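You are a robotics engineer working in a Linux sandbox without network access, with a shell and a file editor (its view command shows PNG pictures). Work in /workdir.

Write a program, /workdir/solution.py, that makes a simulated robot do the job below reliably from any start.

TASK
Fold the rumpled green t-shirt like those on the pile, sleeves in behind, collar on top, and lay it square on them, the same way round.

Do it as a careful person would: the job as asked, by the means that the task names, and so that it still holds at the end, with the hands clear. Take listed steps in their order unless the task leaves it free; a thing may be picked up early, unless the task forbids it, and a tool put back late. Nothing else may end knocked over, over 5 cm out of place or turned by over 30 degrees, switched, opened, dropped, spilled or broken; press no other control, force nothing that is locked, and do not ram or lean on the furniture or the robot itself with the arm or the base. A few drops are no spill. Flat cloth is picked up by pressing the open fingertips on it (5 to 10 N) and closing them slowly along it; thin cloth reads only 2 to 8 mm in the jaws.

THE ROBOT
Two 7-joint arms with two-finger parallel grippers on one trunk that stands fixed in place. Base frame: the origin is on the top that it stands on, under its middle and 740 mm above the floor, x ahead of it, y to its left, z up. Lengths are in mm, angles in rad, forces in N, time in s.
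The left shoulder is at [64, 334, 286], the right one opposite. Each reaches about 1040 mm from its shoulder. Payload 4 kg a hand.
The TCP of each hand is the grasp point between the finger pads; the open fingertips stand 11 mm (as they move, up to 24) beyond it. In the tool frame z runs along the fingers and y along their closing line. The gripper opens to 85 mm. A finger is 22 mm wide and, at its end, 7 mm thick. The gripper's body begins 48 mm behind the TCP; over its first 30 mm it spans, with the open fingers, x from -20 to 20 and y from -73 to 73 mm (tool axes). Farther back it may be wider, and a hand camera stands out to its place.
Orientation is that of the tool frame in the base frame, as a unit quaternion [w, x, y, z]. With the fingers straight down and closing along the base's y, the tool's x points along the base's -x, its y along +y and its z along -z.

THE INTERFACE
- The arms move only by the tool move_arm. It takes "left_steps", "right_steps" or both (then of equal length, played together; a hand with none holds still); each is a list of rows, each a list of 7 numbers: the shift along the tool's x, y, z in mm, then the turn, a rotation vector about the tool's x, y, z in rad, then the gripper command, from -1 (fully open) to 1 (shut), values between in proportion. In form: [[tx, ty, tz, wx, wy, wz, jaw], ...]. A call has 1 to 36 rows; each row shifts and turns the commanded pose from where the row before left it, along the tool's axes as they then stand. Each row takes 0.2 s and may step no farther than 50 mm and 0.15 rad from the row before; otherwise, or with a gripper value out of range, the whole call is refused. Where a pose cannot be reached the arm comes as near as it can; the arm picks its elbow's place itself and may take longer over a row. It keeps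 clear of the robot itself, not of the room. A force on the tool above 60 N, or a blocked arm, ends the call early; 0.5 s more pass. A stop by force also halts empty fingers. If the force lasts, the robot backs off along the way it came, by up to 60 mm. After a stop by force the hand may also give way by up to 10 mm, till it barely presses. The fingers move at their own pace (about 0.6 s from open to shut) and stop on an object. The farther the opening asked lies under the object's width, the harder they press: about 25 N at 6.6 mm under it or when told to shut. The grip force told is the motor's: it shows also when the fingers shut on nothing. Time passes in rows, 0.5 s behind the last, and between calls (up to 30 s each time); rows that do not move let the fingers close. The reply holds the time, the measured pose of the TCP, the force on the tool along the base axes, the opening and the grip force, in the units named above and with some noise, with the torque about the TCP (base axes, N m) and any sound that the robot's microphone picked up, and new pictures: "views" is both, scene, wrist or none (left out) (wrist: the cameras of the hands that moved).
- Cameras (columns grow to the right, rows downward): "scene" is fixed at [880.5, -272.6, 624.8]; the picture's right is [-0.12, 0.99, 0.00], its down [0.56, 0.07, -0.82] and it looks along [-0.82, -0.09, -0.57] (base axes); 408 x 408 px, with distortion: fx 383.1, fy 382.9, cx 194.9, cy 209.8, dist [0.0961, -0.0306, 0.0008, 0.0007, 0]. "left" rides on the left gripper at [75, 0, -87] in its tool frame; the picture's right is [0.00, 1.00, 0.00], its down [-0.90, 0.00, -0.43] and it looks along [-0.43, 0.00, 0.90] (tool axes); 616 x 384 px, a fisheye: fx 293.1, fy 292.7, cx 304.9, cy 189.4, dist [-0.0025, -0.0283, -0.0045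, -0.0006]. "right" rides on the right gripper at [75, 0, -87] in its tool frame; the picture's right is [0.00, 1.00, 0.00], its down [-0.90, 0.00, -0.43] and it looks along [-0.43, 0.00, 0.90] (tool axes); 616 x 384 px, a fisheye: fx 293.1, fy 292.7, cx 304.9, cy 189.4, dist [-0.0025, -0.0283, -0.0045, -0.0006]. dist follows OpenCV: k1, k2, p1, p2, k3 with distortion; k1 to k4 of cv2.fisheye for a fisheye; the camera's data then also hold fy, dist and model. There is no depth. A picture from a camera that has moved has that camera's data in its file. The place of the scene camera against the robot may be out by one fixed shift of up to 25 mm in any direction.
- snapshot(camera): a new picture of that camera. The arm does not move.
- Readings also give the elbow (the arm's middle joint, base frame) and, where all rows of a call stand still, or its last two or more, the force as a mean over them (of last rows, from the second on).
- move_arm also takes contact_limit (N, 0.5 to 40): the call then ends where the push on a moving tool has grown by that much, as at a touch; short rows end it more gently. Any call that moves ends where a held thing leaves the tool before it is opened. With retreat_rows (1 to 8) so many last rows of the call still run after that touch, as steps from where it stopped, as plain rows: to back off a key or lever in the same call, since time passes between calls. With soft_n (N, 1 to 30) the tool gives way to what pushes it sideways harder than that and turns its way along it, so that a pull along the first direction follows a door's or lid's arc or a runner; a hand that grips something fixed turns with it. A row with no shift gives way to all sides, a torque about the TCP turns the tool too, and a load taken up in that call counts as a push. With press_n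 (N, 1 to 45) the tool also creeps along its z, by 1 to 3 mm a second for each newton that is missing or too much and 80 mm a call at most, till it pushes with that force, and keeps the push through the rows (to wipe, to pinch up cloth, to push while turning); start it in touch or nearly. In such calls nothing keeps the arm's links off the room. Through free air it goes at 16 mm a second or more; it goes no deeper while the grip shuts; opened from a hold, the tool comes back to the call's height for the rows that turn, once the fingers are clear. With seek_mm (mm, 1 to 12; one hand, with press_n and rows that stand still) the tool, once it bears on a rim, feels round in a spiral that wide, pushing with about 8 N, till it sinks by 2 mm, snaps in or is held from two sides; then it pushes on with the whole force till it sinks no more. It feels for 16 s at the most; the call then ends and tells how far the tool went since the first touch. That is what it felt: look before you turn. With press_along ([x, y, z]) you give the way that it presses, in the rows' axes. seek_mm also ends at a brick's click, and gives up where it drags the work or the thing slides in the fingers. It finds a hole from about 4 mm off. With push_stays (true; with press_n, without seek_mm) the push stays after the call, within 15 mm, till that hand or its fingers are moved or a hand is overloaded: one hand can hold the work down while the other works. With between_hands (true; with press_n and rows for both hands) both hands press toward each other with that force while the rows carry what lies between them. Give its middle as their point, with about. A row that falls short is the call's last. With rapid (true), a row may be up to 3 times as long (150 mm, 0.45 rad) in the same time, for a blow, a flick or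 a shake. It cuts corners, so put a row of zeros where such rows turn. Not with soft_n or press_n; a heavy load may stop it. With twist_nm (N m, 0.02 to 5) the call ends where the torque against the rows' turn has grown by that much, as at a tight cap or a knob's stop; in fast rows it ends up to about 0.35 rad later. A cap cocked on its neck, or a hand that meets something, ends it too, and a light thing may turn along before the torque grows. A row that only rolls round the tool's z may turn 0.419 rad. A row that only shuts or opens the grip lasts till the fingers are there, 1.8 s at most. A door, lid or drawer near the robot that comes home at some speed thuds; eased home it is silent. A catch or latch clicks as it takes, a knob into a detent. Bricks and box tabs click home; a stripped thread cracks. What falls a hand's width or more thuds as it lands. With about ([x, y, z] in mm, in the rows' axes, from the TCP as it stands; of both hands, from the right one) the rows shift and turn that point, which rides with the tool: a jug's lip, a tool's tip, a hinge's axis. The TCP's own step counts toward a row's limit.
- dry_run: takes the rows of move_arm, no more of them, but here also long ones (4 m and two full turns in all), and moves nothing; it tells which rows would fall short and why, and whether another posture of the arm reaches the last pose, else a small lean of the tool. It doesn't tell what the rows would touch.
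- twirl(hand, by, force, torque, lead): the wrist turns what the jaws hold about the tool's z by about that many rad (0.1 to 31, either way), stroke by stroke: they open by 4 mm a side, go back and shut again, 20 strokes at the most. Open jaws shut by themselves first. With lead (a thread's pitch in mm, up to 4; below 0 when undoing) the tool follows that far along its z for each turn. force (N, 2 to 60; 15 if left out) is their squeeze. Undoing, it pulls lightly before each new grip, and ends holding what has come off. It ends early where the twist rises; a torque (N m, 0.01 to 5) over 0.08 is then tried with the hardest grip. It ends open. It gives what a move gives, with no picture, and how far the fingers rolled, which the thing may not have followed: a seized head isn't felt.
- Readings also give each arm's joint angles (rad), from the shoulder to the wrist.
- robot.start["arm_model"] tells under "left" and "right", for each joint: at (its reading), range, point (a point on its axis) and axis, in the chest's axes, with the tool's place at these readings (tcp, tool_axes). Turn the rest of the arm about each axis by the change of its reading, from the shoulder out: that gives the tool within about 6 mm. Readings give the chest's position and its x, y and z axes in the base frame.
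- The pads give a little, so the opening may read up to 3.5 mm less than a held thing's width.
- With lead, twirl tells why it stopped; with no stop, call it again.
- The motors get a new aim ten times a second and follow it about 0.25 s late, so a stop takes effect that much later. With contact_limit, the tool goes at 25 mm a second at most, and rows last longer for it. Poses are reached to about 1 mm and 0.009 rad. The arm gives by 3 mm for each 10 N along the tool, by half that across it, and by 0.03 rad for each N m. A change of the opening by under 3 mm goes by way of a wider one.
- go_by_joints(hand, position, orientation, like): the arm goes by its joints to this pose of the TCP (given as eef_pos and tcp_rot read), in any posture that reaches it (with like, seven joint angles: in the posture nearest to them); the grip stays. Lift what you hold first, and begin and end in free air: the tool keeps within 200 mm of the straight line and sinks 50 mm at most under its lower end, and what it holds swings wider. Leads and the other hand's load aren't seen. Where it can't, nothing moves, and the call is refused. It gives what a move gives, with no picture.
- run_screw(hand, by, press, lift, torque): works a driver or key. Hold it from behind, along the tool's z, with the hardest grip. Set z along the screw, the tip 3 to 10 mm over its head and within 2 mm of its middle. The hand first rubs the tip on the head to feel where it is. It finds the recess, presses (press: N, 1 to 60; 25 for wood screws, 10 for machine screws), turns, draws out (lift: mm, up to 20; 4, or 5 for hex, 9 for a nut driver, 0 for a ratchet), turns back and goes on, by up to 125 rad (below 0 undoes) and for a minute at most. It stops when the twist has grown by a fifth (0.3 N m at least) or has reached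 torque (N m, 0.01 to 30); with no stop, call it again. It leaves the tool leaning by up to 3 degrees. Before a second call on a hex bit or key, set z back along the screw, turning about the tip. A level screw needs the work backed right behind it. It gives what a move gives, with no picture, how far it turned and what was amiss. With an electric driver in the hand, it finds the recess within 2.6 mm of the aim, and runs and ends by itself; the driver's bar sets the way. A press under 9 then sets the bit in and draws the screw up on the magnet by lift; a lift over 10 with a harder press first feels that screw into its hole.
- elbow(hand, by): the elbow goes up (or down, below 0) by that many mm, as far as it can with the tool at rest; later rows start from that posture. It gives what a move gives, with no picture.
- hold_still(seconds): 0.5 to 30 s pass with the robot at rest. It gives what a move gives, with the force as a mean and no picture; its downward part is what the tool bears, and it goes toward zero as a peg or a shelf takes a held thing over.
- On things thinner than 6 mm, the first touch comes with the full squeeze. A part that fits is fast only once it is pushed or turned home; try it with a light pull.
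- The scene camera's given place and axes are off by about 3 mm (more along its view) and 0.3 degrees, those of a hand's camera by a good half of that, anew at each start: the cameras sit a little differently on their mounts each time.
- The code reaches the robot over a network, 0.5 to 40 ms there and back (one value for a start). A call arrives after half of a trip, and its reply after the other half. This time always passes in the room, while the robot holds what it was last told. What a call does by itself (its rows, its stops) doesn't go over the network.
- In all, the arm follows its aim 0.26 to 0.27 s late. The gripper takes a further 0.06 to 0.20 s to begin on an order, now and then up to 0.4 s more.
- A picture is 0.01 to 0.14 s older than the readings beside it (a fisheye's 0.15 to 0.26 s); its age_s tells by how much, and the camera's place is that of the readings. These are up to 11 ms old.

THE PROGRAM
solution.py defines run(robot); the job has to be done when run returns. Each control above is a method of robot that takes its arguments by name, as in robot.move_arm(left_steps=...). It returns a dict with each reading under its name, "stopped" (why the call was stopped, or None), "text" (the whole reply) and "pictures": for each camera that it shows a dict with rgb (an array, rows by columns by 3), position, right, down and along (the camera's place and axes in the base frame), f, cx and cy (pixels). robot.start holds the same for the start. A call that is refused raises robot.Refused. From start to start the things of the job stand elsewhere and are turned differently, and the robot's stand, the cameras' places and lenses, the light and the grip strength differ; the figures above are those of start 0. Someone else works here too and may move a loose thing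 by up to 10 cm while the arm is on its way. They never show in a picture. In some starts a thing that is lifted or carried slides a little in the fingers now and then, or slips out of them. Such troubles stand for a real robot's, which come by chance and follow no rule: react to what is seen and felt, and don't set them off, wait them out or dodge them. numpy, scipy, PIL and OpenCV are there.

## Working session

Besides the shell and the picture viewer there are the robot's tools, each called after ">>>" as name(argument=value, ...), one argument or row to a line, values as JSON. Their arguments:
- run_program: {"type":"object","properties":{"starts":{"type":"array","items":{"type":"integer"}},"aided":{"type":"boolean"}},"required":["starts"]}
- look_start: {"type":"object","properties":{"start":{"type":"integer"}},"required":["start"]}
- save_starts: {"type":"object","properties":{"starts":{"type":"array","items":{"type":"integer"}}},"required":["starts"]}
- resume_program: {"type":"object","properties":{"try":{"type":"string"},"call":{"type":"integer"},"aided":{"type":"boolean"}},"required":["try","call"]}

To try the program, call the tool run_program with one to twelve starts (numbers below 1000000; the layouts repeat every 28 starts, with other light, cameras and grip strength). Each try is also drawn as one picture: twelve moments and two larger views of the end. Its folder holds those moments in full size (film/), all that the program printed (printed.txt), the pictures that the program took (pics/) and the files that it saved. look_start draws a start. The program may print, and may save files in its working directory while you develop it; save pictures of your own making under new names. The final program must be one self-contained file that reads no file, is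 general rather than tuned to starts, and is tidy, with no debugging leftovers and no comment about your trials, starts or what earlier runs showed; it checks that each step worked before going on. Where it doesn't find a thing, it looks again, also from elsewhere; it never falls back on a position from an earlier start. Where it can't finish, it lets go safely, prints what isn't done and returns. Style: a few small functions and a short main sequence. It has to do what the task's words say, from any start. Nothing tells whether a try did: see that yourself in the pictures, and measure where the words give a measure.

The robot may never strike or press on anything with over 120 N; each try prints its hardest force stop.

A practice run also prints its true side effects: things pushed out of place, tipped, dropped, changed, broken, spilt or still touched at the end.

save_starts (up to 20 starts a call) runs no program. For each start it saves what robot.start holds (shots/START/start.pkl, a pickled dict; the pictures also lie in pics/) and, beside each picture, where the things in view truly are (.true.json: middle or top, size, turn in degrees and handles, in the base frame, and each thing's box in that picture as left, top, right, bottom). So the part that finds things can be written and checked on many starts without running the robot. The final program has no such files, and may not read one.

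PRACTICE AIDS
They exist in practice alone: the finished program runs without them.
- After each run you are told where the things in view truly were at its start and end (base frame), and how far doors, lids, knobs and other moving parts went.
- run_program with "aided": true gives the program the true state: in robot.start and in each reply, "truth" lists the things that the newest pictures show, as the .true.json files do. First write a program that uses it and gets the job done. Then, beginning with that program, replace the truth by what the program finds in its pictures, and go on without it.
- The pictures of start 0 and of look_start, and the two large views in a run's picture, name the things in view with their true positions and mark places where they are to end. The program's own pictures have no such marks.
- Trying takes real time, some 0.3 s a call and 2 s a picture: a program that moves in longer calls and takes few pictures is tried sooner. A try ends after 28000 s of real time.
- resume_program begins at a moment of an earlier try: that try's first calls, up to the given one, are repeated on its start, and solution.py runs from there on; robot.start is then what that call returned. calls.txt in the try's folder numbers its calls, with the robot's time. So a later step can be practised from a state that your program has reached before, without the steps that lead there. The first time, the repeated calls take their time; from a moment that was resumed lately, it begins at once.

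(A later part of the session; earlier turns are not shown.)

```bash
cd /workdir && cat dev/dbg.py && cat dev/mk.sh && cat dev/r1.py && cat dev/geomtest.py
```

```text
# ---- development hooks ----
import time as _time, os as _os, pickle as _pickle, traceback as _tb
np.set_printoptions(precision=1, suppress=True, linewidth=200)
_START = int(_os.path.basename(_os.getcwd()).split('start')[-1]) if 'start' in _os.path.basename(_os.getcwd()) else -1
class _Spy:
    def __init__(self, robot):
        self._r = robot; self.start = robot.start; self.Refused = robot.Refused; self.log = open('moves.txt', 'w'); self.n = 0; self.clock = robot.start['clock']
    def __getattr__(self, name):
        def call(**kw):
            t = _time.time()
            if name == 'move_arm' and 'views' not in kw:
                st = _D.get('step')
                if 'contact_limit' in kw: kw['views'] = 'scene'
                elif st == 'lay_on_pile' and (kw.get('left_steps') or [[0]])[-1][-1] > -0.9: kw['views'] = 'both'
                elif st == 'fold_far_side' and 'press_n' not in kw and (kw.get('left_steps') or [[0]])[-1][-1] > 0.9: kw['views'] = 'both'
            try:
                s = getattr(self._r, name)(**kw)
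            except self._r.Refused as e:
                self.n += 1; print('  REFUSED', self.n, name, kw.get('hand'), kw.get('position'), e); raise
            self.n += 1; self.clock = s.get('clock', self.clock)
            if name != 'snapshot':
                hs = [h for h in HANDS if h + '_steps' in kw or kw.get('hand') == h]
                line = '%d %s %s rt%.0f t%.1f %s ' % (self.n, name[:5], len(kw.get('left_steps', kw.get('right_steps', []))), _time.time() - t, s['clock'], 'STOP ' + s['stopped'][:70] if s['stopped'] else '')
                line += ' '.join('%s %s w%.1f F%s q%s e%s' % (h[0], np.round(s[h + '_eef_pos']).astype(int), s[h + '_gripper_width'], np.array(s[h + '_ft_force']), np.array(s[h + '_joint angles']), np.round(s[h + '_elbow']).astype(int)) for h in hs)
                for l in s['text'].splitlines():
                    if 'out of reach' in l or 'sound' in l or 'heard' in l or 'slip' in l:
                        line += '\n   ! ' + l; print('  !', self.n, l)
                if s['stopped'] and 'as much as was asked' not in s['stopped']: print('  STOP', self.n, s['stopped'])
                self.log.write(line + '\n'); self.log.flush()
            return s
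        return call
_D = dict(n=0, im=None, spy=None, name='')
def _px(p):
    return np.rint((np.asarray(p)[..., 1::-1] - CORNER[::-1]) / CELL * 2).astype(np.int32)
def _save():
    im, cy = _D['im'], _D['cy']
    c = int((cy - CORNER[1]) / CELL * 2); c = min(max(c, 380), im.shape[1] - 380)
    cv2.imwrite(_D['name'], im[80:660, c - 380:c + 380, ::-1])
def _new(view, name, cy):
    _D['n'] += 1
    _D.update(im=cv2.resize(view.rgb, None, fx=2, fy=2, interpolation=cv2.INTER_CUBIC), name='v%02d_%s.png' % (_D['n'], name), cy=cy)
_Shirt_init = Shirt.__init__
def _shirt_init(self, view, patch, folds):
    _Shirt_init(self, view, patch, folds)
    _new(view, 'shirt%d' % folds, GRID[patch].mean(0)[1])
    for p in _px(self.origin + self.outline @ axes(self.angle)): cv2.circle(_D['im'], tuple(map(int, p)), 1, (255, 0, 255), -1)
    _save()
    print('[call %d t%.0f] %s area %.0f miss %.1f side %.1f hem %.1f angle %.0f origin %s face_up %s print %d' % (_D['spy'].n, _D['spy'].clock, _D['name'], area(patch), self.miss, self.side_miss, self.hem_miss, np.degrees(self.angle), self.origin, self.face_up, len(self.print) * 4))
Shirt.__init__ = _shirt_init
_find_packet = find_packet
def find_packet(view, *a, **k):
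    p = _find_packet(view, *a, **k); keep = dict(_D)
    _new(view, 'pile', p.middle[1]); r = cv2.minAreaRect(GRID[p.patch].astype(np.float32))
    cv2.polylines(_D['im'], [_px(cv2.boxPoints(r))], True, (255, 0, 255), 1); _save()
    print('[call %d] %s pile' % (_D['spy'].n, _D['name']), p.middle, 'out %.1f' % np.degrees(angle_of(-p.toward_collar)), np.array(r[1]))
    keep['n'] = _D['n']; _D.update(keep)
    return p
_pinch = pinch
def pinch(arms, grips, *a, **k):
    if _D['im'] is not None:
        for h, g in grips.items():
            cv2.arrowedLine(_D['im'], tuple(map(int, _px(g.point - (0 if g.tilt else g.way * g.opening / 2)))), tuple(map(int, _px(g.point + g.way * g.opening * (1 if g.tilt else .5)))), (255, 0, 0) if h == 'left' else (0, 128, 255), 2)
        _save()
    try:
        return _pinch(arms, grips, *a, **k)
    finally:
        print('   pinch [call %d]' % _D['spy'].n, ' '.join('%s %s w%.1f' % (h, g.point, arms.width(h)) for h, g in grips.items()))
_next_step = next_step
def next_step(*a):
    s = _next_step(*a); print('  ->', s.__name__); _D['step'] = s.__name__; return s
_run = run
def run(robot):
    _D['spy'] = _Spy(robot)
    try:
        _run(_D['spy'])
    except Exception:
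        print(_tb.format_exc()[-700:])
#!/bin/bash
cd /workdir; cat dev/main.py dev/dbg.py "$@" > solution.py; python3 -c "import runpy; runpy.run_path('solution.py')" && echo ok


import json as _json
def _load(path):
    c = _json.load(open(path + '.json'))
    c = {k: (np.array(v, float) if isinstance(v, list) else v) for k, v in c.items()}
    c['rgb'] = cv2.imread(path + '.png')[..., ::-1].copy()
    return c
def _table(run):
    n = sorted(f for f in _os.listdir('/workdir/runs/%s/pics' % run) if f.endswith('_left.png'))[1][:3]
    return Table([_load('/workdir/runs/%s/pics/%s_%s' % (run, n, h)) for h in HANDS])
_smooth = smooth_collar
def smooth_collar(arms, pile, span):
    find_pile(arms, _D['table'])
    arms.travel(over(pile, -30, 130, span))
    _smooth(arms, pile, span)
def _run(robot):
    arms = Arms(robot); table = _D['table'] = _table('021_start13')
    shirt = find_shirt(arms, table, 2); _D['step'] = 'lay_on_pile'
    lay_on_pile(arms, table, shirt)
    find_pile(arms, table)
# runs the motion functions on the Fake robot with ideal shirts, for all layouts; reports clearances
import sys,glob,json,pickle; sys.path.insert(0,'/workdir/dev')
from fake import *
exec(open('/workdir/dev/main.py').read())
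np.set_printoptions(precision=2,suppress=True,linewidth=200)
FRONT={4:387,24:437,26:437}
WALL={**{s:-470 for s in range(28)},**{s:-420 for s in (1,4,15,21,24,26)},10:-570,0:-670,13:-670,**{s:-770 for s in (6,8,12,16,17,20,25)}}
def truth(s):
    T={}
    for f in glob.glob(f'/workdir/shots/{s}/pics/*.true.json'):
        for t in json.load(open(f))['things']: T[(t['name'],round(t['centre'][2]/20) if 'fold' in t['name'] else 0)]=t
    return T
PILES={1:(310,429,10),2:(327,453,11),3:(307,368,-25),4:(135,515,21),5:(286,414,10),6:(222,158,10),7:(315,450,-8),8:(226,149,5),9:(288,501,19),10:(292,341,-24),11:(334,398,6),12:(283,143,-27),13:(260,132,-4),14:(280,446,28),15:(295,402,4),16:(255,128,14),17:(340,76,-6),18:(279,445,-1),19:(292,473,11),20:(237,117,-24),21:(238,542,-15),22:(305,362,-21),23:(292,416,-10),24:(231,522,28),25:(236,87,-22),26:(168,536,-18),27:(288,416,32),0:(257,152,11)}
def poly(points):
    m=np.zeros(GRID.shape[:2],np.uint8); cv2.fillPoly(m,[np.rint((np.array(points)-CORNER)/CELL)[:,::-1].astype(np.int32)],1); return m>0
class V: pale=np.zeros(GRID.shape[:2],bool)
def segd(a,b,c,d):
    t=np.linspace(0,1,14)[:,None]; return np.linalg.norm((a+t*(b-a))[:,None]-(c+t*(d-c))[None],axis=-1).min()
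def body(h,q):
    x,R,P,_=ARM[h].fk(q); w=x-310*R[:,2]
    return dict(base=(SHOULDER[h]*(1,1,0),SHOULDER[h]),up=(SHOULDER[h],P[3]),fore=(P[3],w),hand=(w,x-70*R[:,2])),x+R@(75,0,-87),x+R@(-45,0,-100),x,R,w,P[3]
def report(name,F,i0,wall):
    tr=F.trace[i0:]; aa=(1e9,''); cam=1e9; wl=(1e9,''); pole=1e9; jm=0; own=1e9
    for t in tr:
        L,Rr=body('left',t['left']),body('right',t['right'])
        for k,a in L[0].items():
            for m,b in Rr[0].items(): aa=min(aa,(segd(*a,*b),k+'-'+m))
        for A,B in ((L,Rr),(Rr,L)):
            cam=min(cam,np.linalg.norm(A[1]-B[2])-40,np.linalg.norm(A[1]-B[1])-50,segd(A[1],A[1],*B[0]['hand'])-65)
            for k in ('fore','hand'): pole=min(pole,segd(*A[0][k],np.zeros(3),np.array([0,0,900.])))
            own=min(own,segd(*A[0]['hand'],*A[0]['base']),segd(A[1],A[1],*A[0]['base'])+20)
        wl=min(wl,(Rr[5][1]-50-wall,'wr'),(Rr[6][1]-55-wall,'el'),(Rr[1][1]-25-wall,'ca'),(Rr[3][1]-40-wall,'tc'))
    ex=min(body('left',t['left'])[6][0] for t in tr); q=np.array([[t[h] for h in HANDS] for t in tr])
    print('  %-15s n%3d arm %4.0f %-10s cam %4.0f wall %4.0f %s pole %4.0f own %4.0f ex %4.0f q6 %.2f L q3 %.1f q7 %.1f..%.1f  R q3 %.1f q7 %.1f..%.1f'%(name,len(tr),aa[0],aa[1],cam,*wl,pole,own,ex,abs(q[:,:,5]).max(),abs(q[:,0,2]).max(),q[:,0,6].min(),q[:,0,6].max(),abs(q[:,1,2]).max(),q[:,1,6].min(),q[:,1,6].max()))
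def shirt_at(folds,x,y):
    return Shirt(V,poly(np.array([x,y])+outline(folds)@axes(np.pi/2)),folds)
def main(s,only=None):
    global find_pile,Table
    S=pickle.load(open(f'/workdir/shots/{s}/start.pkl','rb'))
    F=Fake({h:S[h+'_joint angles'] for h in HANDS}); mv=F.move_arm
    def move(**kw):
        if 'contact_limit' in kw: kw={k:v[:1] if k.endswith('steps') else v for k,v in kw.items()}
        return mv(**kw)
    F.move_arm=move; A=Arms(F)
    x,y,a=PILES[s]; d=axes(np.radians(a)); pile=Packet(np.array([x,y],float),-d[0],poly((x,y)+np.array([(110,94),(110,-94),(-110,-94),(-110,94)])@d))
    T=V(); T.front,T.wall,T.pile=FRONT.get(s,487),WALL[s],pile
    src=open('/workdir/dev/main.py').read(); code=src[src.index('        self.taken ='):src.index('def look(')]
    exec('\n'.join(l[8:] for l in code.splitlines()),globals(),{'self':T})
    def Table(p): pass
    def find_pile(arms,table):
        yy=table.pile.middle[1]; look(arms,yy,min(yy-300,0)); return pile
    print(s,PILES[s],T.front,T.wall,T.y)
    heap=[t for (n,_),t in truth(s).items() if 'fold' not in n][0]['centre']
    fy=max(min(T.y,-160),T.wall+290)
    steps=[('survey',lambda:survey(A)),
      ('drag_out',lambda:drag_out(A,T,Shirt(V,poly(np.array(heap[:2])+[(100,-50),(70,70),(-80,108),(-60,-90)]),0))),
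      ('open_out',lambda:open_out(A,T,Shirt(V,poly(np.array([T.front-180,T.end+20])+[(20,0),(150,-280),(80,-460),(-50,-280),(-20,0)]),0))),
      ('turn_over',lambda:turn_over(A,T,shirt_at(0,T.near+150,T.y-215))),
      ('near',lambda:fold_near_side(A,T,shirt_at(0,T.near+150,T.y-215))),
      ('far',lambda:fold_far_side(A,T,shirt_at(1,T.near+112,fy-220))),
      ('pile',lambda:lay_on_pile(A,T,shirt_at(2,T.near+112,fy-220))),('end',lambda:find_pile(A,T))]
    for name,f in steps:
        if only and name not in only+['survey']: continue
        i0=len(F.trace)
        try:
            if name not in('survey','end'): look(A,T.y+150,T.y-150)
            f()
        except Trouble as e:
            print('   TROUBLE',name,A.state['text'].strip(),A.pos('left'),A.pos('right'),F.q); A.opening={h:85 for h in HANDS}
        report(name,F,i0,T.wall)
    return F
if __name__=='__main__':
    only=[a for a in sys.argv[1:] if not a.isdigit()]
    for s in map(int,[a for a in sys.argv[1:] if a.isdigit()]): main(s,only)
```

```bash
cd /workdir && ls runs && cat dev/refit.py && cat dev/fake.py && cat dev/kin.py && for d in runs/021_* runs/020_*; do echo == $d; cat $d/printed.txt | cut -c1-170; done
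```

```text
002_start1
004_start0
005_start0
006_start0
006_start28
006_start56
006_start84
007_start1
007_start10
007_start11
007_start12
007_start2
007_start3
007_start4
007_start5
007_start6
007_start7
007_start8
007_start9
008_start13
008_start14
008_start15
008_start16
008_start17
008_start18
008_start19
008_start20
008_start21
008_start22
008_start23
008_start24
009_start25
009_start26
009_start27
009_start4
010_start0
011_start0
012_start0
013_start0
014_start0
015_start0
016_start0
017_start0
018_start0
019_start0
020_start0
020_start1
020_start2
020_start6
021_start12
021_start13
021_start16
021_start5
022_start13
023_start13
# refits the shirt on the looks of earlier runs: refit.py run...
import sys,glob,re,os; sys.path.insert(0,'/workdir/dev')
from geo import load
exec(open('/workdir/dev/main.py').read())
np.set_printoptions(precision=1,suppress=True)
def looks(run):
    ns=sorted(os.path.basename(f)[:3] for f in glob.glob(f'{run}/pics/*_left.png'))[1:]
    for n in ns:
        try: p=[load(f'{run}/pics/{n}_{h}') for h in HANDS]
        except Exception: continue
        if all(abs(q['position'][2]-505)<25 and q['position'][0]>500 for q in p): yield n,p
if __name__=='__main__':
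  for run in sys.argv[1:]:
    L=list(looks(run)); T=Table(L[0][1]); print(run,T.front,T.wall,T.y)
    for n,p in L[1:]:
        v=View(p); ps=v.patches(without=T.taken)
        if not ps: continue
        s=Shirt(v,ps[0],0)
        print(n,'area %.0f miss %.1f side %.1f hem %.1f angle %.0f'%(area(s.patch),s.miss,s.side_miss,s.hem_miss,np.degrees(s.angle)),s.face_up,next_step(s,None).__name__)
import sys, glob, numpy as np
sys.path.insert(0,'/workdir/dev')
from kin import ARM, Rot
from geo import load
H=('left','right')
def ik(A,p,R,q,w=300.,lam=2e-3,W=np.ones(7),bias=0.0):
    q=np.array(q,float)
    for _ in range(30):
        x,X,P,Z=A.fk(q)
        e=np.r_[(p-x)/w,Rot.from_matrix(R@X.T).as_rotvec()]
        if np.abs(e).max()<1e-3: break
        J=np.vstack([np.cross(Z,x-P).T/w,Z.T]); free=np.ones(7)
        for k in range(3):
            Jf=J*free*W
            dq=free*W*(Jf.T@np.linalg.solve(Jf@Jf.T+lam*np.eye(6),e))
            hit=((q+dq<A.rng[:,0])&(q<=A.rng[:,0]+1e-6))|((q+dq>A.rng[:,1])&(q>=A.rng[:,1]-1e-6))
            if not (hit&(free>0)).any(): break
            free=free*~hit
        dq*=min(1,0.2/max(np.abs(dq).max(),1e-9)); q=np.clip(q+dq,A.rng[:,0],A.rng[:,1])
    x,X=A.fk(q)[:2]
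    return q,np.linalg.norm(p-x),Rot.from_matrix(R@X.T).magnitude()
class Fake:
    class Refused(Exception): pass
    def __init__(s,q,pics=None,**kw):
        s.q={h:np.array(q[h],float) for h in H}; s.w={h:85. for h in H}; s.clock=0; s.kw=kw; s.trace=[]
        s.pics={c:sorted(glob.glob(f'{pics}/*_{c}.png'))[1:] for c in H+('scene',)} if pics else None
        s.start=s.reply()
    def pic(s,c): return load(s.pics[c].pop(0)[:-4]) if s.pics and s.pics[c] else None
    def reply(s,cams=(),text=''):
        d=dict(clock=s.clock,stopped=None,text=text,pictures={c:s.pic(c) for c in cams})
        for h in H:
            x,X,P,Z=ARM[h].fk(s.q[h])
            d.update({h+'_eef_pos':x,h+'_tcp_rot':np.roll(Rot.from_matrix(X).as_quat(),1),h+'_gripper_width':max(s.w[h],3),h+'_ft_force':np.zeros(3),h+'_joint angles':s.q[h].copy(),h+'_elbow':P[3]})
        return d
    def snapshot(s,camera): return s.reply([camera])
    def go_by_joints(s,hand,position,orientation,like):
        q0=s.q[hand]; q1=ik(ARM[hand],np.array(position,float),Rot.from_quat(np.roll(orientation,-1)).as_matrix(),like)[0]; s.clock+=4
        for f in np.linspace(0,1,8): s.q[hand]=q0+f*(q1-q0); s.trace.append({h:s.q[h].copy() for h in H})
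        return s.reply()
    def move_arm(s,left_steps=None,right_steps=None,views=None,**opt):
        rows={h:r for h,r in zip(H,(left_steps,right_steps)) if r}; cmd={h:ARM[h].fk(s.q[h])[:2] for h in rows}; text=''
        n=len(next(iter(rows.values()))); assert 1<=n<=36
        for i in range(n):
            for h in rows:
                r=np.array(rows[h][i]); p,R=cmd[h]
                assert np.linalg.norm(r[:3])<=50 and np.linalg.norm(r[3:6])<=0.15 and abs(r[6])<=1+1e-9, r
                for f in (0.5,1):
                    c=(p+R@r[:3]*f,R@Rot.from_rotvec(r[3:6]*f).as_matrix()); s.q[h],e,a=ik(ARM[h],*c,s.q[h],**s.kw)
                cmd[h]=c; s.w[h]=(1-r[6])*42.5
                if e>8 or a>0.06: text+=f'{h} out of reach row {i} {e:.0f} {a:.2f}\n'
            s.trace.append({h:s.q[h].copy() for h in H}); s.clock+=0.2
            if text: break
        s.clock+=0.5
        return s.reply({'wrist':list(rows),'both':list(rows)+['scene'],'scene':['scene']}.get(views,()),text)
if __name__=='__main__':
    import os,re,runpy
    for run in sys.argv[1:]:
        d=os.path.abspath(run); os.makedirs('/tmp/fk',exist_ok=True); os.chdir('/tmp/fk')
        g=runpy.run_path(d+'/solution.py'); Rd=g['down']()
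        q={'left':ik(ARM['left'],np.array([370,-102,440]),Rd,[0.9,0.6,-0.2,0.7,0.1,1.9,-1.])[0],'right':ik(ARM['right'],np.array([370,-400,447]),Rd,[0.5,0,0.7,1.4,0,1.7,0.2])[0]}
        g['run'](Fake(q,d+'/pics'))
        for a,b in zip([l for l in open(d+'/moves.txt') if l[0]!=' '],[l for l in open('moves.txt') if l[0]!=' ']):
            print(a.split()[0],' | '.join(x+' / '+y for x,y in zip(re.findall(r'q\[(.*?)\]',a),re.findall(r'q\[(.*?)\]',b))))
        os.chdir('/workdir')
import pickle, numpy as np
from scipy.spatial.transform import Rotation as Rot
from scipy.optimize import least_squares
import sys; sys.path.insert(0,'/workdir/dev')
from base import down, turn
S=pickle.load(open('/workdir/shots/0/start.pkl','rb'))
CH=np.array([0,0,285.8])
def rod(a,t):
    K=np.array([[0,-a[2],a[1]],[a[2],0,-a[0]],[-a[1],a[0],0]])
    return np.eye(3)+np.sin(t)*K+(1-np.cos(t))*K@K
class Arm:
    def __init__(s,h):
        m=S['arm_model'][h]; s.at=np.array(m['at']); s.rng=np.array(m['range']); s.pt=np.array(m['point'])+CH
        s.ax=np.array(m['axis']); s.ax/=np.linalg.norm(s.ax,axis=1,keepdims=True); s.tcp=np.array(m['tcp'])+CH; s.R=np.array(m['tool_axes']).T
    def fk(s,q):
        R=np.eye(3); t=np.zeros(3); P=[];Z=[]
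        for i in range(7):
            P.append(R@s.pt[i]+t); Z.append(R@s.ax[i])
            r=rod(s.ax[i],q[i]-s.at[i]); t=R@(s.pt[i]-r@s.pt[i])+t; R=R@r
        return R@s.tcp+t,R@s.R,np.array(P),np.array(Z)
    def ik(s,p,R,q0,it=60):
        q=np.array(q0,float)
        for _ in range(it):
            x,X,P,Z=s.fk(q)
            e=np.r_[(p-x)/300,Rot.from_matrix(R@X.T).as_rotvec()]
            if np.abs(e).max()<1e-3: break
            J=np.vstack([np.cross(Z,x-P).T/300,Z.T])
            free=np.ones(7,bool)
            for k in range(3):
                Jf=J*free
                dq=Jf.T@np.linalg.solve(Jf@Jf.T+2e-3*np.eye(6),e)
                hit=((q+dq<s.rng[:,0])&(q<=s.rng[:,0]+1e-6))|((q+dq>s.rng[:,1])&(q>=s.rng[:,1]-1e-6))
                if not (hit&free).any(): break
                free&=~hit
            dq*=min(1,0.3/max(np.abs(dq).max(),1e-9))
            q=np.clip(q+dq,s.rng[:,0],s.rng[:,1])
        x,X,P,Z=s.fk(q)
        return q,np.linalg.norm(p-x),Rot.from_matrix(R@X.T).magnitude()
    def path(s,poses,q0=None):
        q=s.at if q0 is None else q0
        x,X=s.fk(q)[:2]; out=[]
        for p,R in poses:
            p=np.array(p,float); w=Rot.from_matrix(X.T@R).as_rotvec(); n=int(max(np.linalg.norm(p-x)/50,np.linalg.norm(w)/.15))+1; worst=0
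            for f in np.arange(1,n+1)/n:
                q,e,a=s.ik(x+(p-x)*f,X@Rot.from_rotvec(w*f).as_matrix(),q); worst=max(worst,e+300*a)
            out.append((q,e,a,worst)); x,X=p,R
        return out
ARM={h:Arm(h) for h in ('left','right')}
if __name__=='__main__':
    np.set_printoptions(precision=2,suppress=True,linewidth=150)
    print(ARM['left'].fk([0.278, 0.253, -0.225, 1.433, -0.157, 1.847, 2.621])[0])
    for yaw in (0,):
      for pitch in (0,0.4,0.8,1.2,1.57):
        print('pitch',pitch)
        for z in (900,800,700,600,500,400,300,200,100,15):
            print(z,[int(ARM['left'].path([((400,100,300),down(yaw,pitch)),((x,0,z),down(yaw,pitch))])[-1][1]) for x in range(150,900,50)])
== runs/021_start12
[call 4] v01_pile.png pile [287.6 140.2] out -26.6 [196.8 226.3]
[call 7 t21] v02_shirt0.png area 34072 miss 17.1 side 18.5 hem 40.0 angle 1 origin [ -35.  -371.4] face_up False print 0
  -> drag_out
   pinch [call 11] right [ 185.4 -434.1] w2.4
[call 18 t52] v03_shirt0.png area 72232 miss 14.1 side 19.8 hem 40.0 angle 194 origin [ 669.  -193.5] face_up False print 0
  -> open_out
   pinch [call 22] left [315.2 -96.2] w2.7 right [ 459.9 -428.1] w4.0
[call 30 t88] v04_shirt0.png area 81736 miss 14.0 side 5.0 hem 40.0 angle 41 origin [  31.1 -432.3] face_up True print 984
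  -> turn_over
   pinch [call 34] left [ 414. -286.] w4.4 right [ 203.5 -479.8] w4.5
[call 42 t125] v05_shirt0.png area 106816 miss 13.4 side 16.5 hem 40.0 angle 78 origin [ 214.9 -529.9] face_up False print 0
  -> drag_out
   pinch [call 46] right [ 155.9 -140.1] w4.8
[call 53 t158] v06_shirt0.png area 62884 miss 15.5 side 24.5 hem 40.0 angle 7 origin [  34.6 -319.5] face_up False print 0
  -> open_out
   pinch [call 57] left [321.  -85.4] w4.1 right [ 368.7 -473.9] w3.1
[call 65 t195] v07_shirt0.png area 75056 miss 14.9 side 24.2 hem 40.0 angle 31 origin [ -24.2 -418.4] face_up False print 0
  -> drag_out
   pinch [call 69] right [154.  -72.5] w4.9
[call 76 t229] v08_shirt0.png area 64824 miss 15.1 side 27.2 hem 40.0 angle 15 origin [  53.3 -362. ] face_up False print 0
  -> open_out
   pinch [call 80] left [316.7 -85.2] w5.1 right [ 423.2 -479.4] w5.3
[call 88 t266] v09_shirt0.png area 78520 miss 14.5 side 22.7 hem 40.0 angle 32 origin [ -16.3 -416.1] face_up False print 0
  -> drag_out
   pinch [call 92] right [144.6 -66.3] w4.3
[call 99 t301] v10_shirt0.png area 51976 miss 16.0 side 22.5 hem 25.9 angle 265 origin [443.6 -72. ] face_up False print 0
  -> open_out
   pinch [call 103] left [321. -90.] w5.1 right [ 398.6 -482.6] w4.5
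== runs/021_start13
[call 4] v01_pile.png pile [264.2 132.1] out -3.5 [202.1 215.7]
[call 7 t20] v02_shirt0.png area 35448 miss 16.8 side 28.4 hem 20.9 angle 269 origin [ 337.2 -186. ] face_up False print 0
  -> drag_out
   pinch [call 11] right [ 212.2 -208.8] w5.3
[call 18 t50] v03_shirt0.png area 53244 miss 16.4 side 21.9 hem 25.7 angle 86 origin [ 260.4 -451.2] face_up False print 0
  -> open_out
   pinch [call 22] left [320.5 -67.8] w6.2 right [ 389.3 -425.8] w7.9
[call 30 t87] v04_shirt0.png area 54008 miss 15.8 side 35.8 hem 37.8 angle 300 origin [ 25.1 -91. ] face_up False print 0
  -> drag_out
   pinch [call 34] right [138.5 -60.2] w5.5
[call 41 t119] v05_shirt0.png area 56220 miss 15.2 side 17.0 hem 18.8 angle 130 origin [ 371.  -438.9] face_up False print 0
  -> open_out
   pinch [call 45] left [312.9 -69.9] w4.2 right [ 289.1 -474.7] w7.1
[call 53 t156] v06_shirt0.png area 101516 miss 10.4 side 2.7 hem 34.4 angle 44 origin [  56.  -421.3] face_up True print 4288
  -> turn_over
   pinch [call 57] left [ 430. -254.] w3.4 right [ 188.1 -477.2] w4.2
[call 65 t193] v07_shirt0.png area 119188 miss 12.2 side 7.9 hem 4.7 angle 73 origin [ 186.9 -444.5] face_up False print 0
  -> turn_over
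   pinch [call 69] left [ 424. -128.] w3.2 right [ 316.2 -450. ] w2.6
[call 77 t232] v08_shirt0.png area 139504 miss 6.1 side 3.8 hem 4.1 angle 84 origin [ 248.4 -479.8] face_up True print 4568
  -> fold_near_side
   pinch [call 81] left [382.7 -87.2] w3.1 right [ 346.7 -453.9] w6.5
[call 89 t268] v09_shirt1.png area 107972 miss 5.8 side 2.7 hem 4.7 angle 87 origin [ 226.3 -494.5] face_up False print 0
  -> fold_far_side
   pinch [call 93] left [ 440.9 -173.9] w3.1 right [ 354.6 -483.9] w3.9
[call 99 t302] v10_shirt2.png area 74984 miss 4.4 side 3.0 hem 4.7 angle 92 origin [ 244.  -493.9] face_up False print 0
  -> lay_on_pile
[call 102] v11_pile.png pile [264.2 137.7] out -2.5 [178.4 216.6]
   pinch [call 106] left [ 155.4 -122.1] w4.1 right [ 301.3 -117.7] w6.4
[call 115] v12_pile.png pile [236.  139.2] out -3.4 [181.7 273.4]
== runs/021_start16
[call 4] v01_pile.png pile [258.1 127.1] out 13.9 [218.4 203.4]
[call 7 t20] v02_shirt0.png area 36284 miss 17.0 side 40.0 hem 40.0 angle 83 origin [ 312.5 -793.2] face_up False print 0
  -> drag_out
   pinch [call 11] right [ 157.5 -436. ] w1.8
[call 18 t52] v03_shirt0.png area 58512 miss 15.9 side 17.9 hem 40.0 angle 8 origin [  48.9 -327.6] face_up False print 0
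  -> open_out
   pinch [call 22] left [321.7 -99.9] w3.8 right [ 407.6 -478. ] w3.9
[call 30 t88] v04_shirt0.png area 109652 miss 11.3 side 25.3 hem 3.1 angle 189 origin [ 432.1 -235.3] face_up False print 0
  -> drag_out
   pinch [call 34] right [140.5 -86.5] w5.7
[call 41 t124] v05_shirt0.png area 57548 miss 15.8 side 40.0 hem 33.0 angle 103 origin [ 444.3 -461.5] face_up False print 0
  -> open_out
   pinch [call 45] left [313.9 -78.2] w4.9 right [ 318.6 -460.1] w2.5
[call 53 t161] v06_shirt0.png area 115656 miss 11.6 side 26.4 hem 2.9 angle 193 origin [ 452.7 -223.5] face_up False print 0
  -> drag_out
   pinch [call 57] right [141.2 -82.9] w3.0
[call 64 t196] v07_shirt0.png area 67564 miss 15.0 side 23.5 hem 40.0 angle 179 origin [ 650.5 -289.2] face_up False print 0
  -> open_out
   pinch [call 68] left [312.3 -91.2] w2.9 right [ 304.7 -475.6] w2.7
[call 76 t233] v08_shirt0.png area 117636 miss 11.7 side 26.2 hem 2.6 angle 189 origin [ 461.7 -235.5] face_up False print 0
  -> drag_out
   pinch [call 80] right [148.6 -80.1] w3.0
[call 87 t268] v09_shirt0.png area 63756 miss 15.3 side 15.9 hem 16.2 angle 119 origin [ 343.3 -474.6] face_up False print 0
  -> open_out
   pinch [call 91] left [309.7 -88. ] w3.0 right [ 331.1 -446.5] w6.1
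[call 99 t306] v10_shirt0.png area 104796 miss 12.4 side 23.8 hem 3.2 angle 181 origin [ 427.1 -283.9] face_up False print 0
  -> drag_out
   pinch [call 103] right [149.2 -88.6] w2.3
== runs/021_start5
[call 4] v01_pile.png pile [285.5 416.1] out 11.0 [213.6 182.4]
[call 7 t20] v02_shirt0.png area 33452 miss 16.9 side 18.0 hem 40.0 angle 87 origin [ 169.9 -412.7] face_up False print 0
  -> drag_out
   pinch [call 11] right [230.5 -10.5] w4.3
[call 18 t51] v03_shirt0.png area 64164 miss 15.7 side 33.3 hem 40.0 angle 11 origin [ 31.6 -85.2] face_up False print 0
  -> open_out
   pinch [call 22] left [316.6 220. ] w4.6 right [ 393.3 -148.1] w4.9
[call 30 t88] v04_shirt0.png area 92728 miss 11.3 side 5.1 hem 40.0 angle 41 origin [  39.5 -196.6] face_up False print 720
  -> turn_over
   pinch [call 34] left [420. -50.] w5.3 right [ 201.8 -246.3] w2.6
[call 42 t126] v05_shirt0.png area 112932 miss 13.3 side 6.2 hem 30.6 angle 71 origin [ 156.6 -274.7] face_up False print 0
  -> turn_over
   pinch [call 46] left [412.  46.] w3.1 right [ 280.8 -251.8] w3.3
[call 54 t164] v06_shirt0.png area 136284 miss 6.9 side 4.3 hem 5.5 angle 85 origin [ 255.1 -275.6] face_up True print 4436
  -> fold_near_side
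   pinch [call 58] left [379.5 120.6] w5.3 right [ 348.6 -244.3] w4.0
[call 66 t200] v07_shirt1.png area 108704 miss 7.2 side 5.0 hem 6.8 angle 87 origin [ 240.  -378.2] face_up False print 0
  -> fold_far_side
   pinch [call 70] left [444.2 -68.8] w3.2 right [ 363.1 -365.8] w3.5
[call 76 t234] v08_shirt2.png area 77400 miss 4.6 side 2.9 hem 5.4 angle 91 origin [ 259.8 -375.3] face_up False print 0
  -> lay_on_pile
[call 79] v09_pile.png pile [286.5 420.2] out 10.1 [213.9 178.8]
   pinch [call 83] left [178.2  -3.1] w7.4 right [324.1  -0.9] w4.3
[call 92] v10_pile.png pile [266.9 419.3] out 8.7 [252.9 188.5]
== runs/020_start0
[call 4] v01_pile.png pile [273.1 144.1] out 10.1 [217.1 204.6]
[call 7 t21] v02_shirt0.png area 33856 miss 16.8 angle 274 origin [ 375.7 -184.2] face_up False print 0
  -> drag_out
   pinch [call 11] right [ 250.2 -214.7] w3.1
[call 18 t51] v03_shirt0.png area 63288 miss 16.0 angle 112 origin [ 332.4 -453.7] face_up False print 0
  -> open_out
   pinch [call 22] left [315.6 -62.9] w6.1 right [ 418.4 -349.6] w5.6
[call 30 t89] v04_shirt0.png area 118908 miss 9.7 angle 51 origin [  87.2 -467.6] face_up True print 4664
  -> turn_over
   pinch [call 34] left [ 438. -258.] w4.9 right [ 232.6 -516.8] w2.8
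[call 42 t130] v05_shirt0.png area 127368 miss 10.5 angle 79 origin [ 227.4 -475.5] face_up False print 0
  -> turn_over
   pinch [call 46] left [ 436. -124.] w4.4 right [ 366.7 -450.2] w2.9
[call 54 t169] v06_shirt0.png area 136512 miss 6.2 angle 89 origin [ 287.  -476.7] face_up True print 4620
  -> fold_near_side
   pinch [call 58] left [381.4 -71. ] w5.0 right [ 368.  -442.1] w4.0
[call 66 t204] v07_shirt1.png area 109232 miss 6.3 angle 84 origin [ 255.1 -496.3] face_up False print 0
  -> fold_far_side
   pinch [call 70] left [ 461.  -149.8] w4.2 right [ 386.3 -493.4] w3.5
[call 76 t237] v08_shirt2.png area 78028 miss 4.7 angle 92 origin [ 288.4 -496.6] face_up False print 0
  -> lay_on_pile
[call 79] v09_pile.png pile [270.8 154. ] out 11.3 [215.7 180. ]
   pinch [call 83] left [ 198.5 -110.9] w6.8 right [ 344.4 -105.1] w6.4
  STOP 84 stopped in row 4 (right hand): the held thing left the tool; the commanded pose is now the measured one
Starting the step again: stopped in row 4 (right hand): the held thing left the tool; the commanded pose is now the measured one
  ! 85 left hand out of reach, approached as far as the arm can: row 4 (row 4: the arm would meet the other arm; short by 31.0 mm and 0.017 rad)
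Traceback (most recent call last):
  File "solution.py", line 587, in run
    step(arms, table, shirt)
    ~~~~^^^^^^^^^^^^^^^^^^^^
  File "solution.py", line 552, in lay_on_pile
    drape(arms, pile, middle, shirt.angle, span)
    ~~~~~^^^^^^^^^^^^^^^^^^^^^^^^^^^^^^^^^^^^^^^
  File "solution.py", line 537, in drape
    arms.carry(abreast(middle + (20, 0), angle, 120, span, 0.1), abreast(begin, angle, 445, span, 0), views="scene")
    ~~~~~~~~~~^^^^^^^^^^^^^^^^^^^^^^^^^^^^^^^^^^^^^^^^^^^^^^^^^^^^^^^^^^^^^^^^^^^^^^^^^^^^^^^^^^^^^^^^^^^^^^^^^^^^^^
  File "solution.py", line 164, in carry
    self.go(*legs, **options)
    ~~~~~~~^^^^^^^^^^^^^^^^^^
  File "solution.py", line 160, in go
    raise Trouble(self.state["stopped"] or "a place was out of reach")
<run_path>.Trouble: stopped in row 4 (right hand): the held thing left the tool; the commanded pose is now the measured one

During handling of the above exception, another exception occurred:

Traceback (most recent call last):
  File "solution.py", line 666, in run
    _run(_D['spy'])
    ~~~~^^^^^^^^^^^
  File "solution.py", line 594, in run
    let_go(arms, table)
    ~~~~~~^^^^^^^^^^^^^
  File "solution.py", line 561, in let_go
    arms.go({h: (at(arms.pos(h)[:2] + shift, 30),) for h in held})
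    ~~~~~~~^^^^^^^^^^^^^^^^^^^^^^^^^^^^^^^^^^^^^^^^^^^^^^^^^^^^^^^
  File "solution.py", line 160, in go
    raise Trouble(self.state["stopped"] or "a place was out of reach")
<run_path>.Trouble: a place was out of reach
Traceback (most recent call last):
  File "solution.py", line 587, in run
    step(arms, table, shirt)
    ~~~~^^^^^^^^^^^^^^^^^^^^
  File "solution.py", line 552, in lay_on_pile
    drape(arms, pile, middle, shirt.angle, span)
    ~~~~~^^^^^^^^^^^^^^^^^^^^^^^^^^^^^^^^^^^^^^^
  File "solution.py", line 537, in drape
    arms.carry(abreast(middle + (20, 0), angle, 120, span, 0.1), abreast(begin, angle, 445, span, 0), views="scene")
    ~~~~~~~~~~^^^^^^^^^^^^^^^^^^^^^^^^^^^^^^^^^^^^^^^^^^^^^^^^^^^^^^^^^^^^^^^^^^^^^^^^^^^^^^^^^^^^^^^^^^^^^^^^^^^^^^
  File "solution.py", line 164, in carry
    self.go(*legs, **options)
    ~~~~~~~^^^^^^^^^^^^^^^^^^
  File "solution.py", line 160, in go
    raise Trouble(self.state["stopped"] or "a place was out of reach")
<run_path>.Trouble: stopped in row 4 (right hand): the held thing left the tool; the commanded pose is now the measured one

During handling of the above exception, another exception occurred:

Traceback (most recent call last):
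  File "solution.py", line 666, in run
    _run(_D['spy'])
    ~~~~^^^^^^^^^^^
  File "solution.py", line 594, in run
    let_go(arms, table)
    ~~~~~~^^^^^^^^^^^^^
  File "solution.py", line 561, in let_go
    arms.go({h: (at(arms.pos(h)[:2] + shift, 30),) for h in held})
    ~~~~~~~^^^^^^^^^^^^^^^^^^^^^^^^^^^^^^^^^^^^^^^^^^^^^^^^^^^^^^^
  File "solution.py", line 160, in go
    raise Trouble(self.state["stopped"] or "a place was out of reach")
<run_path>.Trouble: a place was out of reach

== runs/020_start1
[call 4] v01_pile.png pile [311.1 429.7] out 9.7 [214.9 186. ]
[call 7 t17] v02_shirt0.png area 33840 miss 17.0 angle 270 origin [374.6   1.1] face_up False print 0
  -> drag_out
   pinch [call 11] right [251.2 -23.2] w3.2
[call 18 t49] v03_shirt0.png area 57184 miss 16.1 angle 209 origin [552.3 132. ] face_up False print 0
  -> open_out
   pinch [call 22] left [310.2 150.7] w5.4 right [ 389.9 -122.1] w5.7
[call 30 t87] v04_shirt0.png area 123180 miss 9.8 angle 55 origin [ 104.8 -272.7] face_up True print 3580
  -> turn_over
   pinch [call 34] left [440. -40.] w5.5 right [ 240.8 -310.7] w2.7
[call 42 t125] v05_shirt0.png area 128412 miss 9.6 angle 83 origin [ 239.6 -259.2] face_up False print 0
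  -> turn_over
   pinch [call 46] left [422. 106.] w4.0 right [ 379.1 -226.1] w3.5
[call 54 t162] v06_shirt0.png area 131828 miss 8.5 angle 84 origin [ 246.2 -282. ] face_up True print 3384
  -> turn_over
   pinch [call 58] left [428.  86.] w4.0 right [ 384.6 -266.9] w3.9
[call 66 t199] v07_shirt0.png area 133380 miss 8.1 angle 84 origin [ 250.2 -282.1] face_up False print 0
  -> turn_over
   pinch [call 70] left [428.  84.] w3.0 right [ 385.2 -264. ] w2.9
[call 78 t236] v08_shirt0.png area 137744 miss 6.6 angle 87 origin [ 260.9 -267.1] face_up True print 3616
  -> fold_near_side
   pinch [call 82] left [371.4 132.9] w4.9 right [ 348.2 -234.3] w4.5
[call 90 t272] v09_shirt1.png area 104640 miss 8.0 angle 85 origin [ 244.5 -357. ] face_up False print 0
  -> fold_far_side
   pinch [call 94] left [459.1 -17. ] w3.0 right [ 376.2 -346. ] w2.8
== runs/020_start2
[call 4] v01_pile.png pile [327.5 453.8] out 11.1 [214.3 184.3]
[call 7 t17] v02_shirt0.png area 35044 miss 16.9 angle 94 origin [ 188. -494.] face_up False print 0
  -> drag_out
   pinch [call 11] right [ 186.4 -111.7] w3.8
[call 18 t48] v03_shirt0.png area 58652 miss 15.7 angle 0 origin [ 11.  -30.1] face_up False print 0
  -> open_out
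   pinch [call 22] left [312.7 151.1] w5.0 right [ 393.9 -107. ] w5.0
[call 30 t85] v04_shirt0.png area 81684 miss 13.8 angle 26 origin [ -59.1 -219.2] face_up True print 3896
  -> drag_out
   pinch [call 34] right [126.4  96. ] w4.0
[call 41 t115] v05_shirt0.png area 63960 miss 15.6 angle 13 origin [  15.6 -120.5] face_up True print 4360
  -> open_out
   pinch [call 45] left [302.7 157.9] w3.2 right [ 274.  -163.4] w2.2
[call 53 t152] v06_shirt0.png area 80096 miss 14.1 angle 22 origin [ -84.2 -224.9] face_up True print 3912
  -> drag_out
   pinch [call 57] right [130.2 104.2] w2.5
[call 64 t184] v07_shirt0.png area 60140 miss 15.7 angle 196 origin [643.6  45.4] face_up False print 0
  -> open_out
   pinch [call 68] left [305.1 143.1] w3.1 right [ 253.4 -146. ] w3.5
[call 76 t221] v08_shirt0.png area 133260 miss 11.2 angle 86 origin [ 272.7 -296.3] face_up True print 4800
  -> turn_over
   pinch [call 80] left [436.  74.] w4.6 right [ 409.  -250.6] w3.6
[call 88 t258] v09_shirt0.png area 124812 miss 8.8 angle 89 origin [ 245.6 -269.2] face_up False print 0
  -> turn_over
   pinch [call 92] left [396. 112.] w2.6 right [ 380.  -240.9] w2.4
== runs/020_start6
[call 4] v01_pile.png pile [224.8 148.2] out 8.8 [218.6 199.5]
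[call 7 t22] v02_shirt0.png area 34256 miss 16.8 angle 279 origin [ 302.4 -274.8] face_up False print 0
  -> drag_out
   pinch [call 11] right [ 181.4 -319. ] w2.4
[call 18 t52] v03_shirt0.png area 53696 miss 16.1 angle 201 origin [ 580.1 -110.4] face_up False print 0
  -> open_out
   pinch [call 22] left [302.4 -59.7] w5.6 right [ 389.3 -318.3] w6.6
[call 30 t90] v04_shirt0.png area 75656 miss 14.0 angle 22 origin [ -97.2 -399.9] face_up True print 4472
  -> drag_out
   pinch [call 34] right [127.5 -96.5] w5.1
[call 41 t122] v05_shirt0.png area 50988 miss 15.9 angle 197 origin [ 625.8 -121.6] face_up False print 0
  -> open_out
   pinch [call 45] left [297.3 -50.5] w3.8 right [ 250.3 -306. ] w4.9
Starting the step again: the cloth slipped out of the fingers
[call 52 t152] v06_shirt0.png area 38800 miss 15.4 angle 276 origin [245.5 141.5] face_up False print 0
  -> open_out
   pinch [call 56] left [374.7 -80.5] w6.1 right [ 252.7 -259.7] w4.6
[call 64 t189] v07_shirt0.png area 126412 miss 11.2 angle 284 origin [228.8  -2.2] face_up False print 0
  -> drag_out
   pinch [call 68] right [377.7 -44.8] w3.3
[call 75 t223] v08_shirt0.png area 63880 miss 15.4 angle 205 origin [ 655.9 -111.7] face_up False print 0
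  -> open_out
   pinch [call 79] left [306.6 -54.6] w3.8 right [ 270.4 -294.9] w6.3
Starting the step again: the cloth slipped out of the fingers
[call 87 t260] v09_shirt0.png area 34160 miss 16.4 angle 190 origin [514.9 -46.8] face_up False print 0
  -> open_out
   pinch [call 91] left [467.  -73.2] w3.9 right [ 273.8 -203.7] w5.5
```

```bash
cd /workdir && cat dev/mont.py && python3 dev/mont.py /tmp/a.png 4 0.5 runs/021_start12/v0[2-9]*.png runs/021_start16/v0[2-9]*.png && python3 dev/mont.py /tmp/b.png 4 0.5 runs/021_start13/v0[2-9]*.png runs/021_start5/v0[2-9]*.png
```

```text
import sys, cv2, numpy as np
# usage: mont.py out cols scale files...
out,cols,scale=sys.argv[1],int(sys.argv[2]),float(sys.argv[3])
ims=[]
for f in sys.argv[4:]:
    im=cv2.imread(f)
    if im is None: continue
    im=cv2.resize(im,None,fx=scale,fy=scale,interpolation=cv2.INTER_CUBIC if scale>1 else cv2.INTER_AREA)
    p=f.split('/'); lab=(p[1] if p[0]=='runs' else '')+' '+p[-1][:-4]
    cv2.putText(im,lab,(3,14),0,0.45,(0,0,0),3);cv2.putText(im,lab,(3,14),0,0.45,(0,255,255),1)
    ims.append(im)
H=max(i.shape[0] for i in ims);W=max(i.shape[1] for i in ims)
rows=(len(ims)+cols-1)//cols
M=np.zeros((rows*H,cols*W,3),np.uint8)
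for k,im in enumerate(ims):
    r,c=divmod(k,cols); M[r*H:r*H+im.shape[0],c*W:c*W+im.shape[1]]=im
cv2.imwrite(out,M)
```

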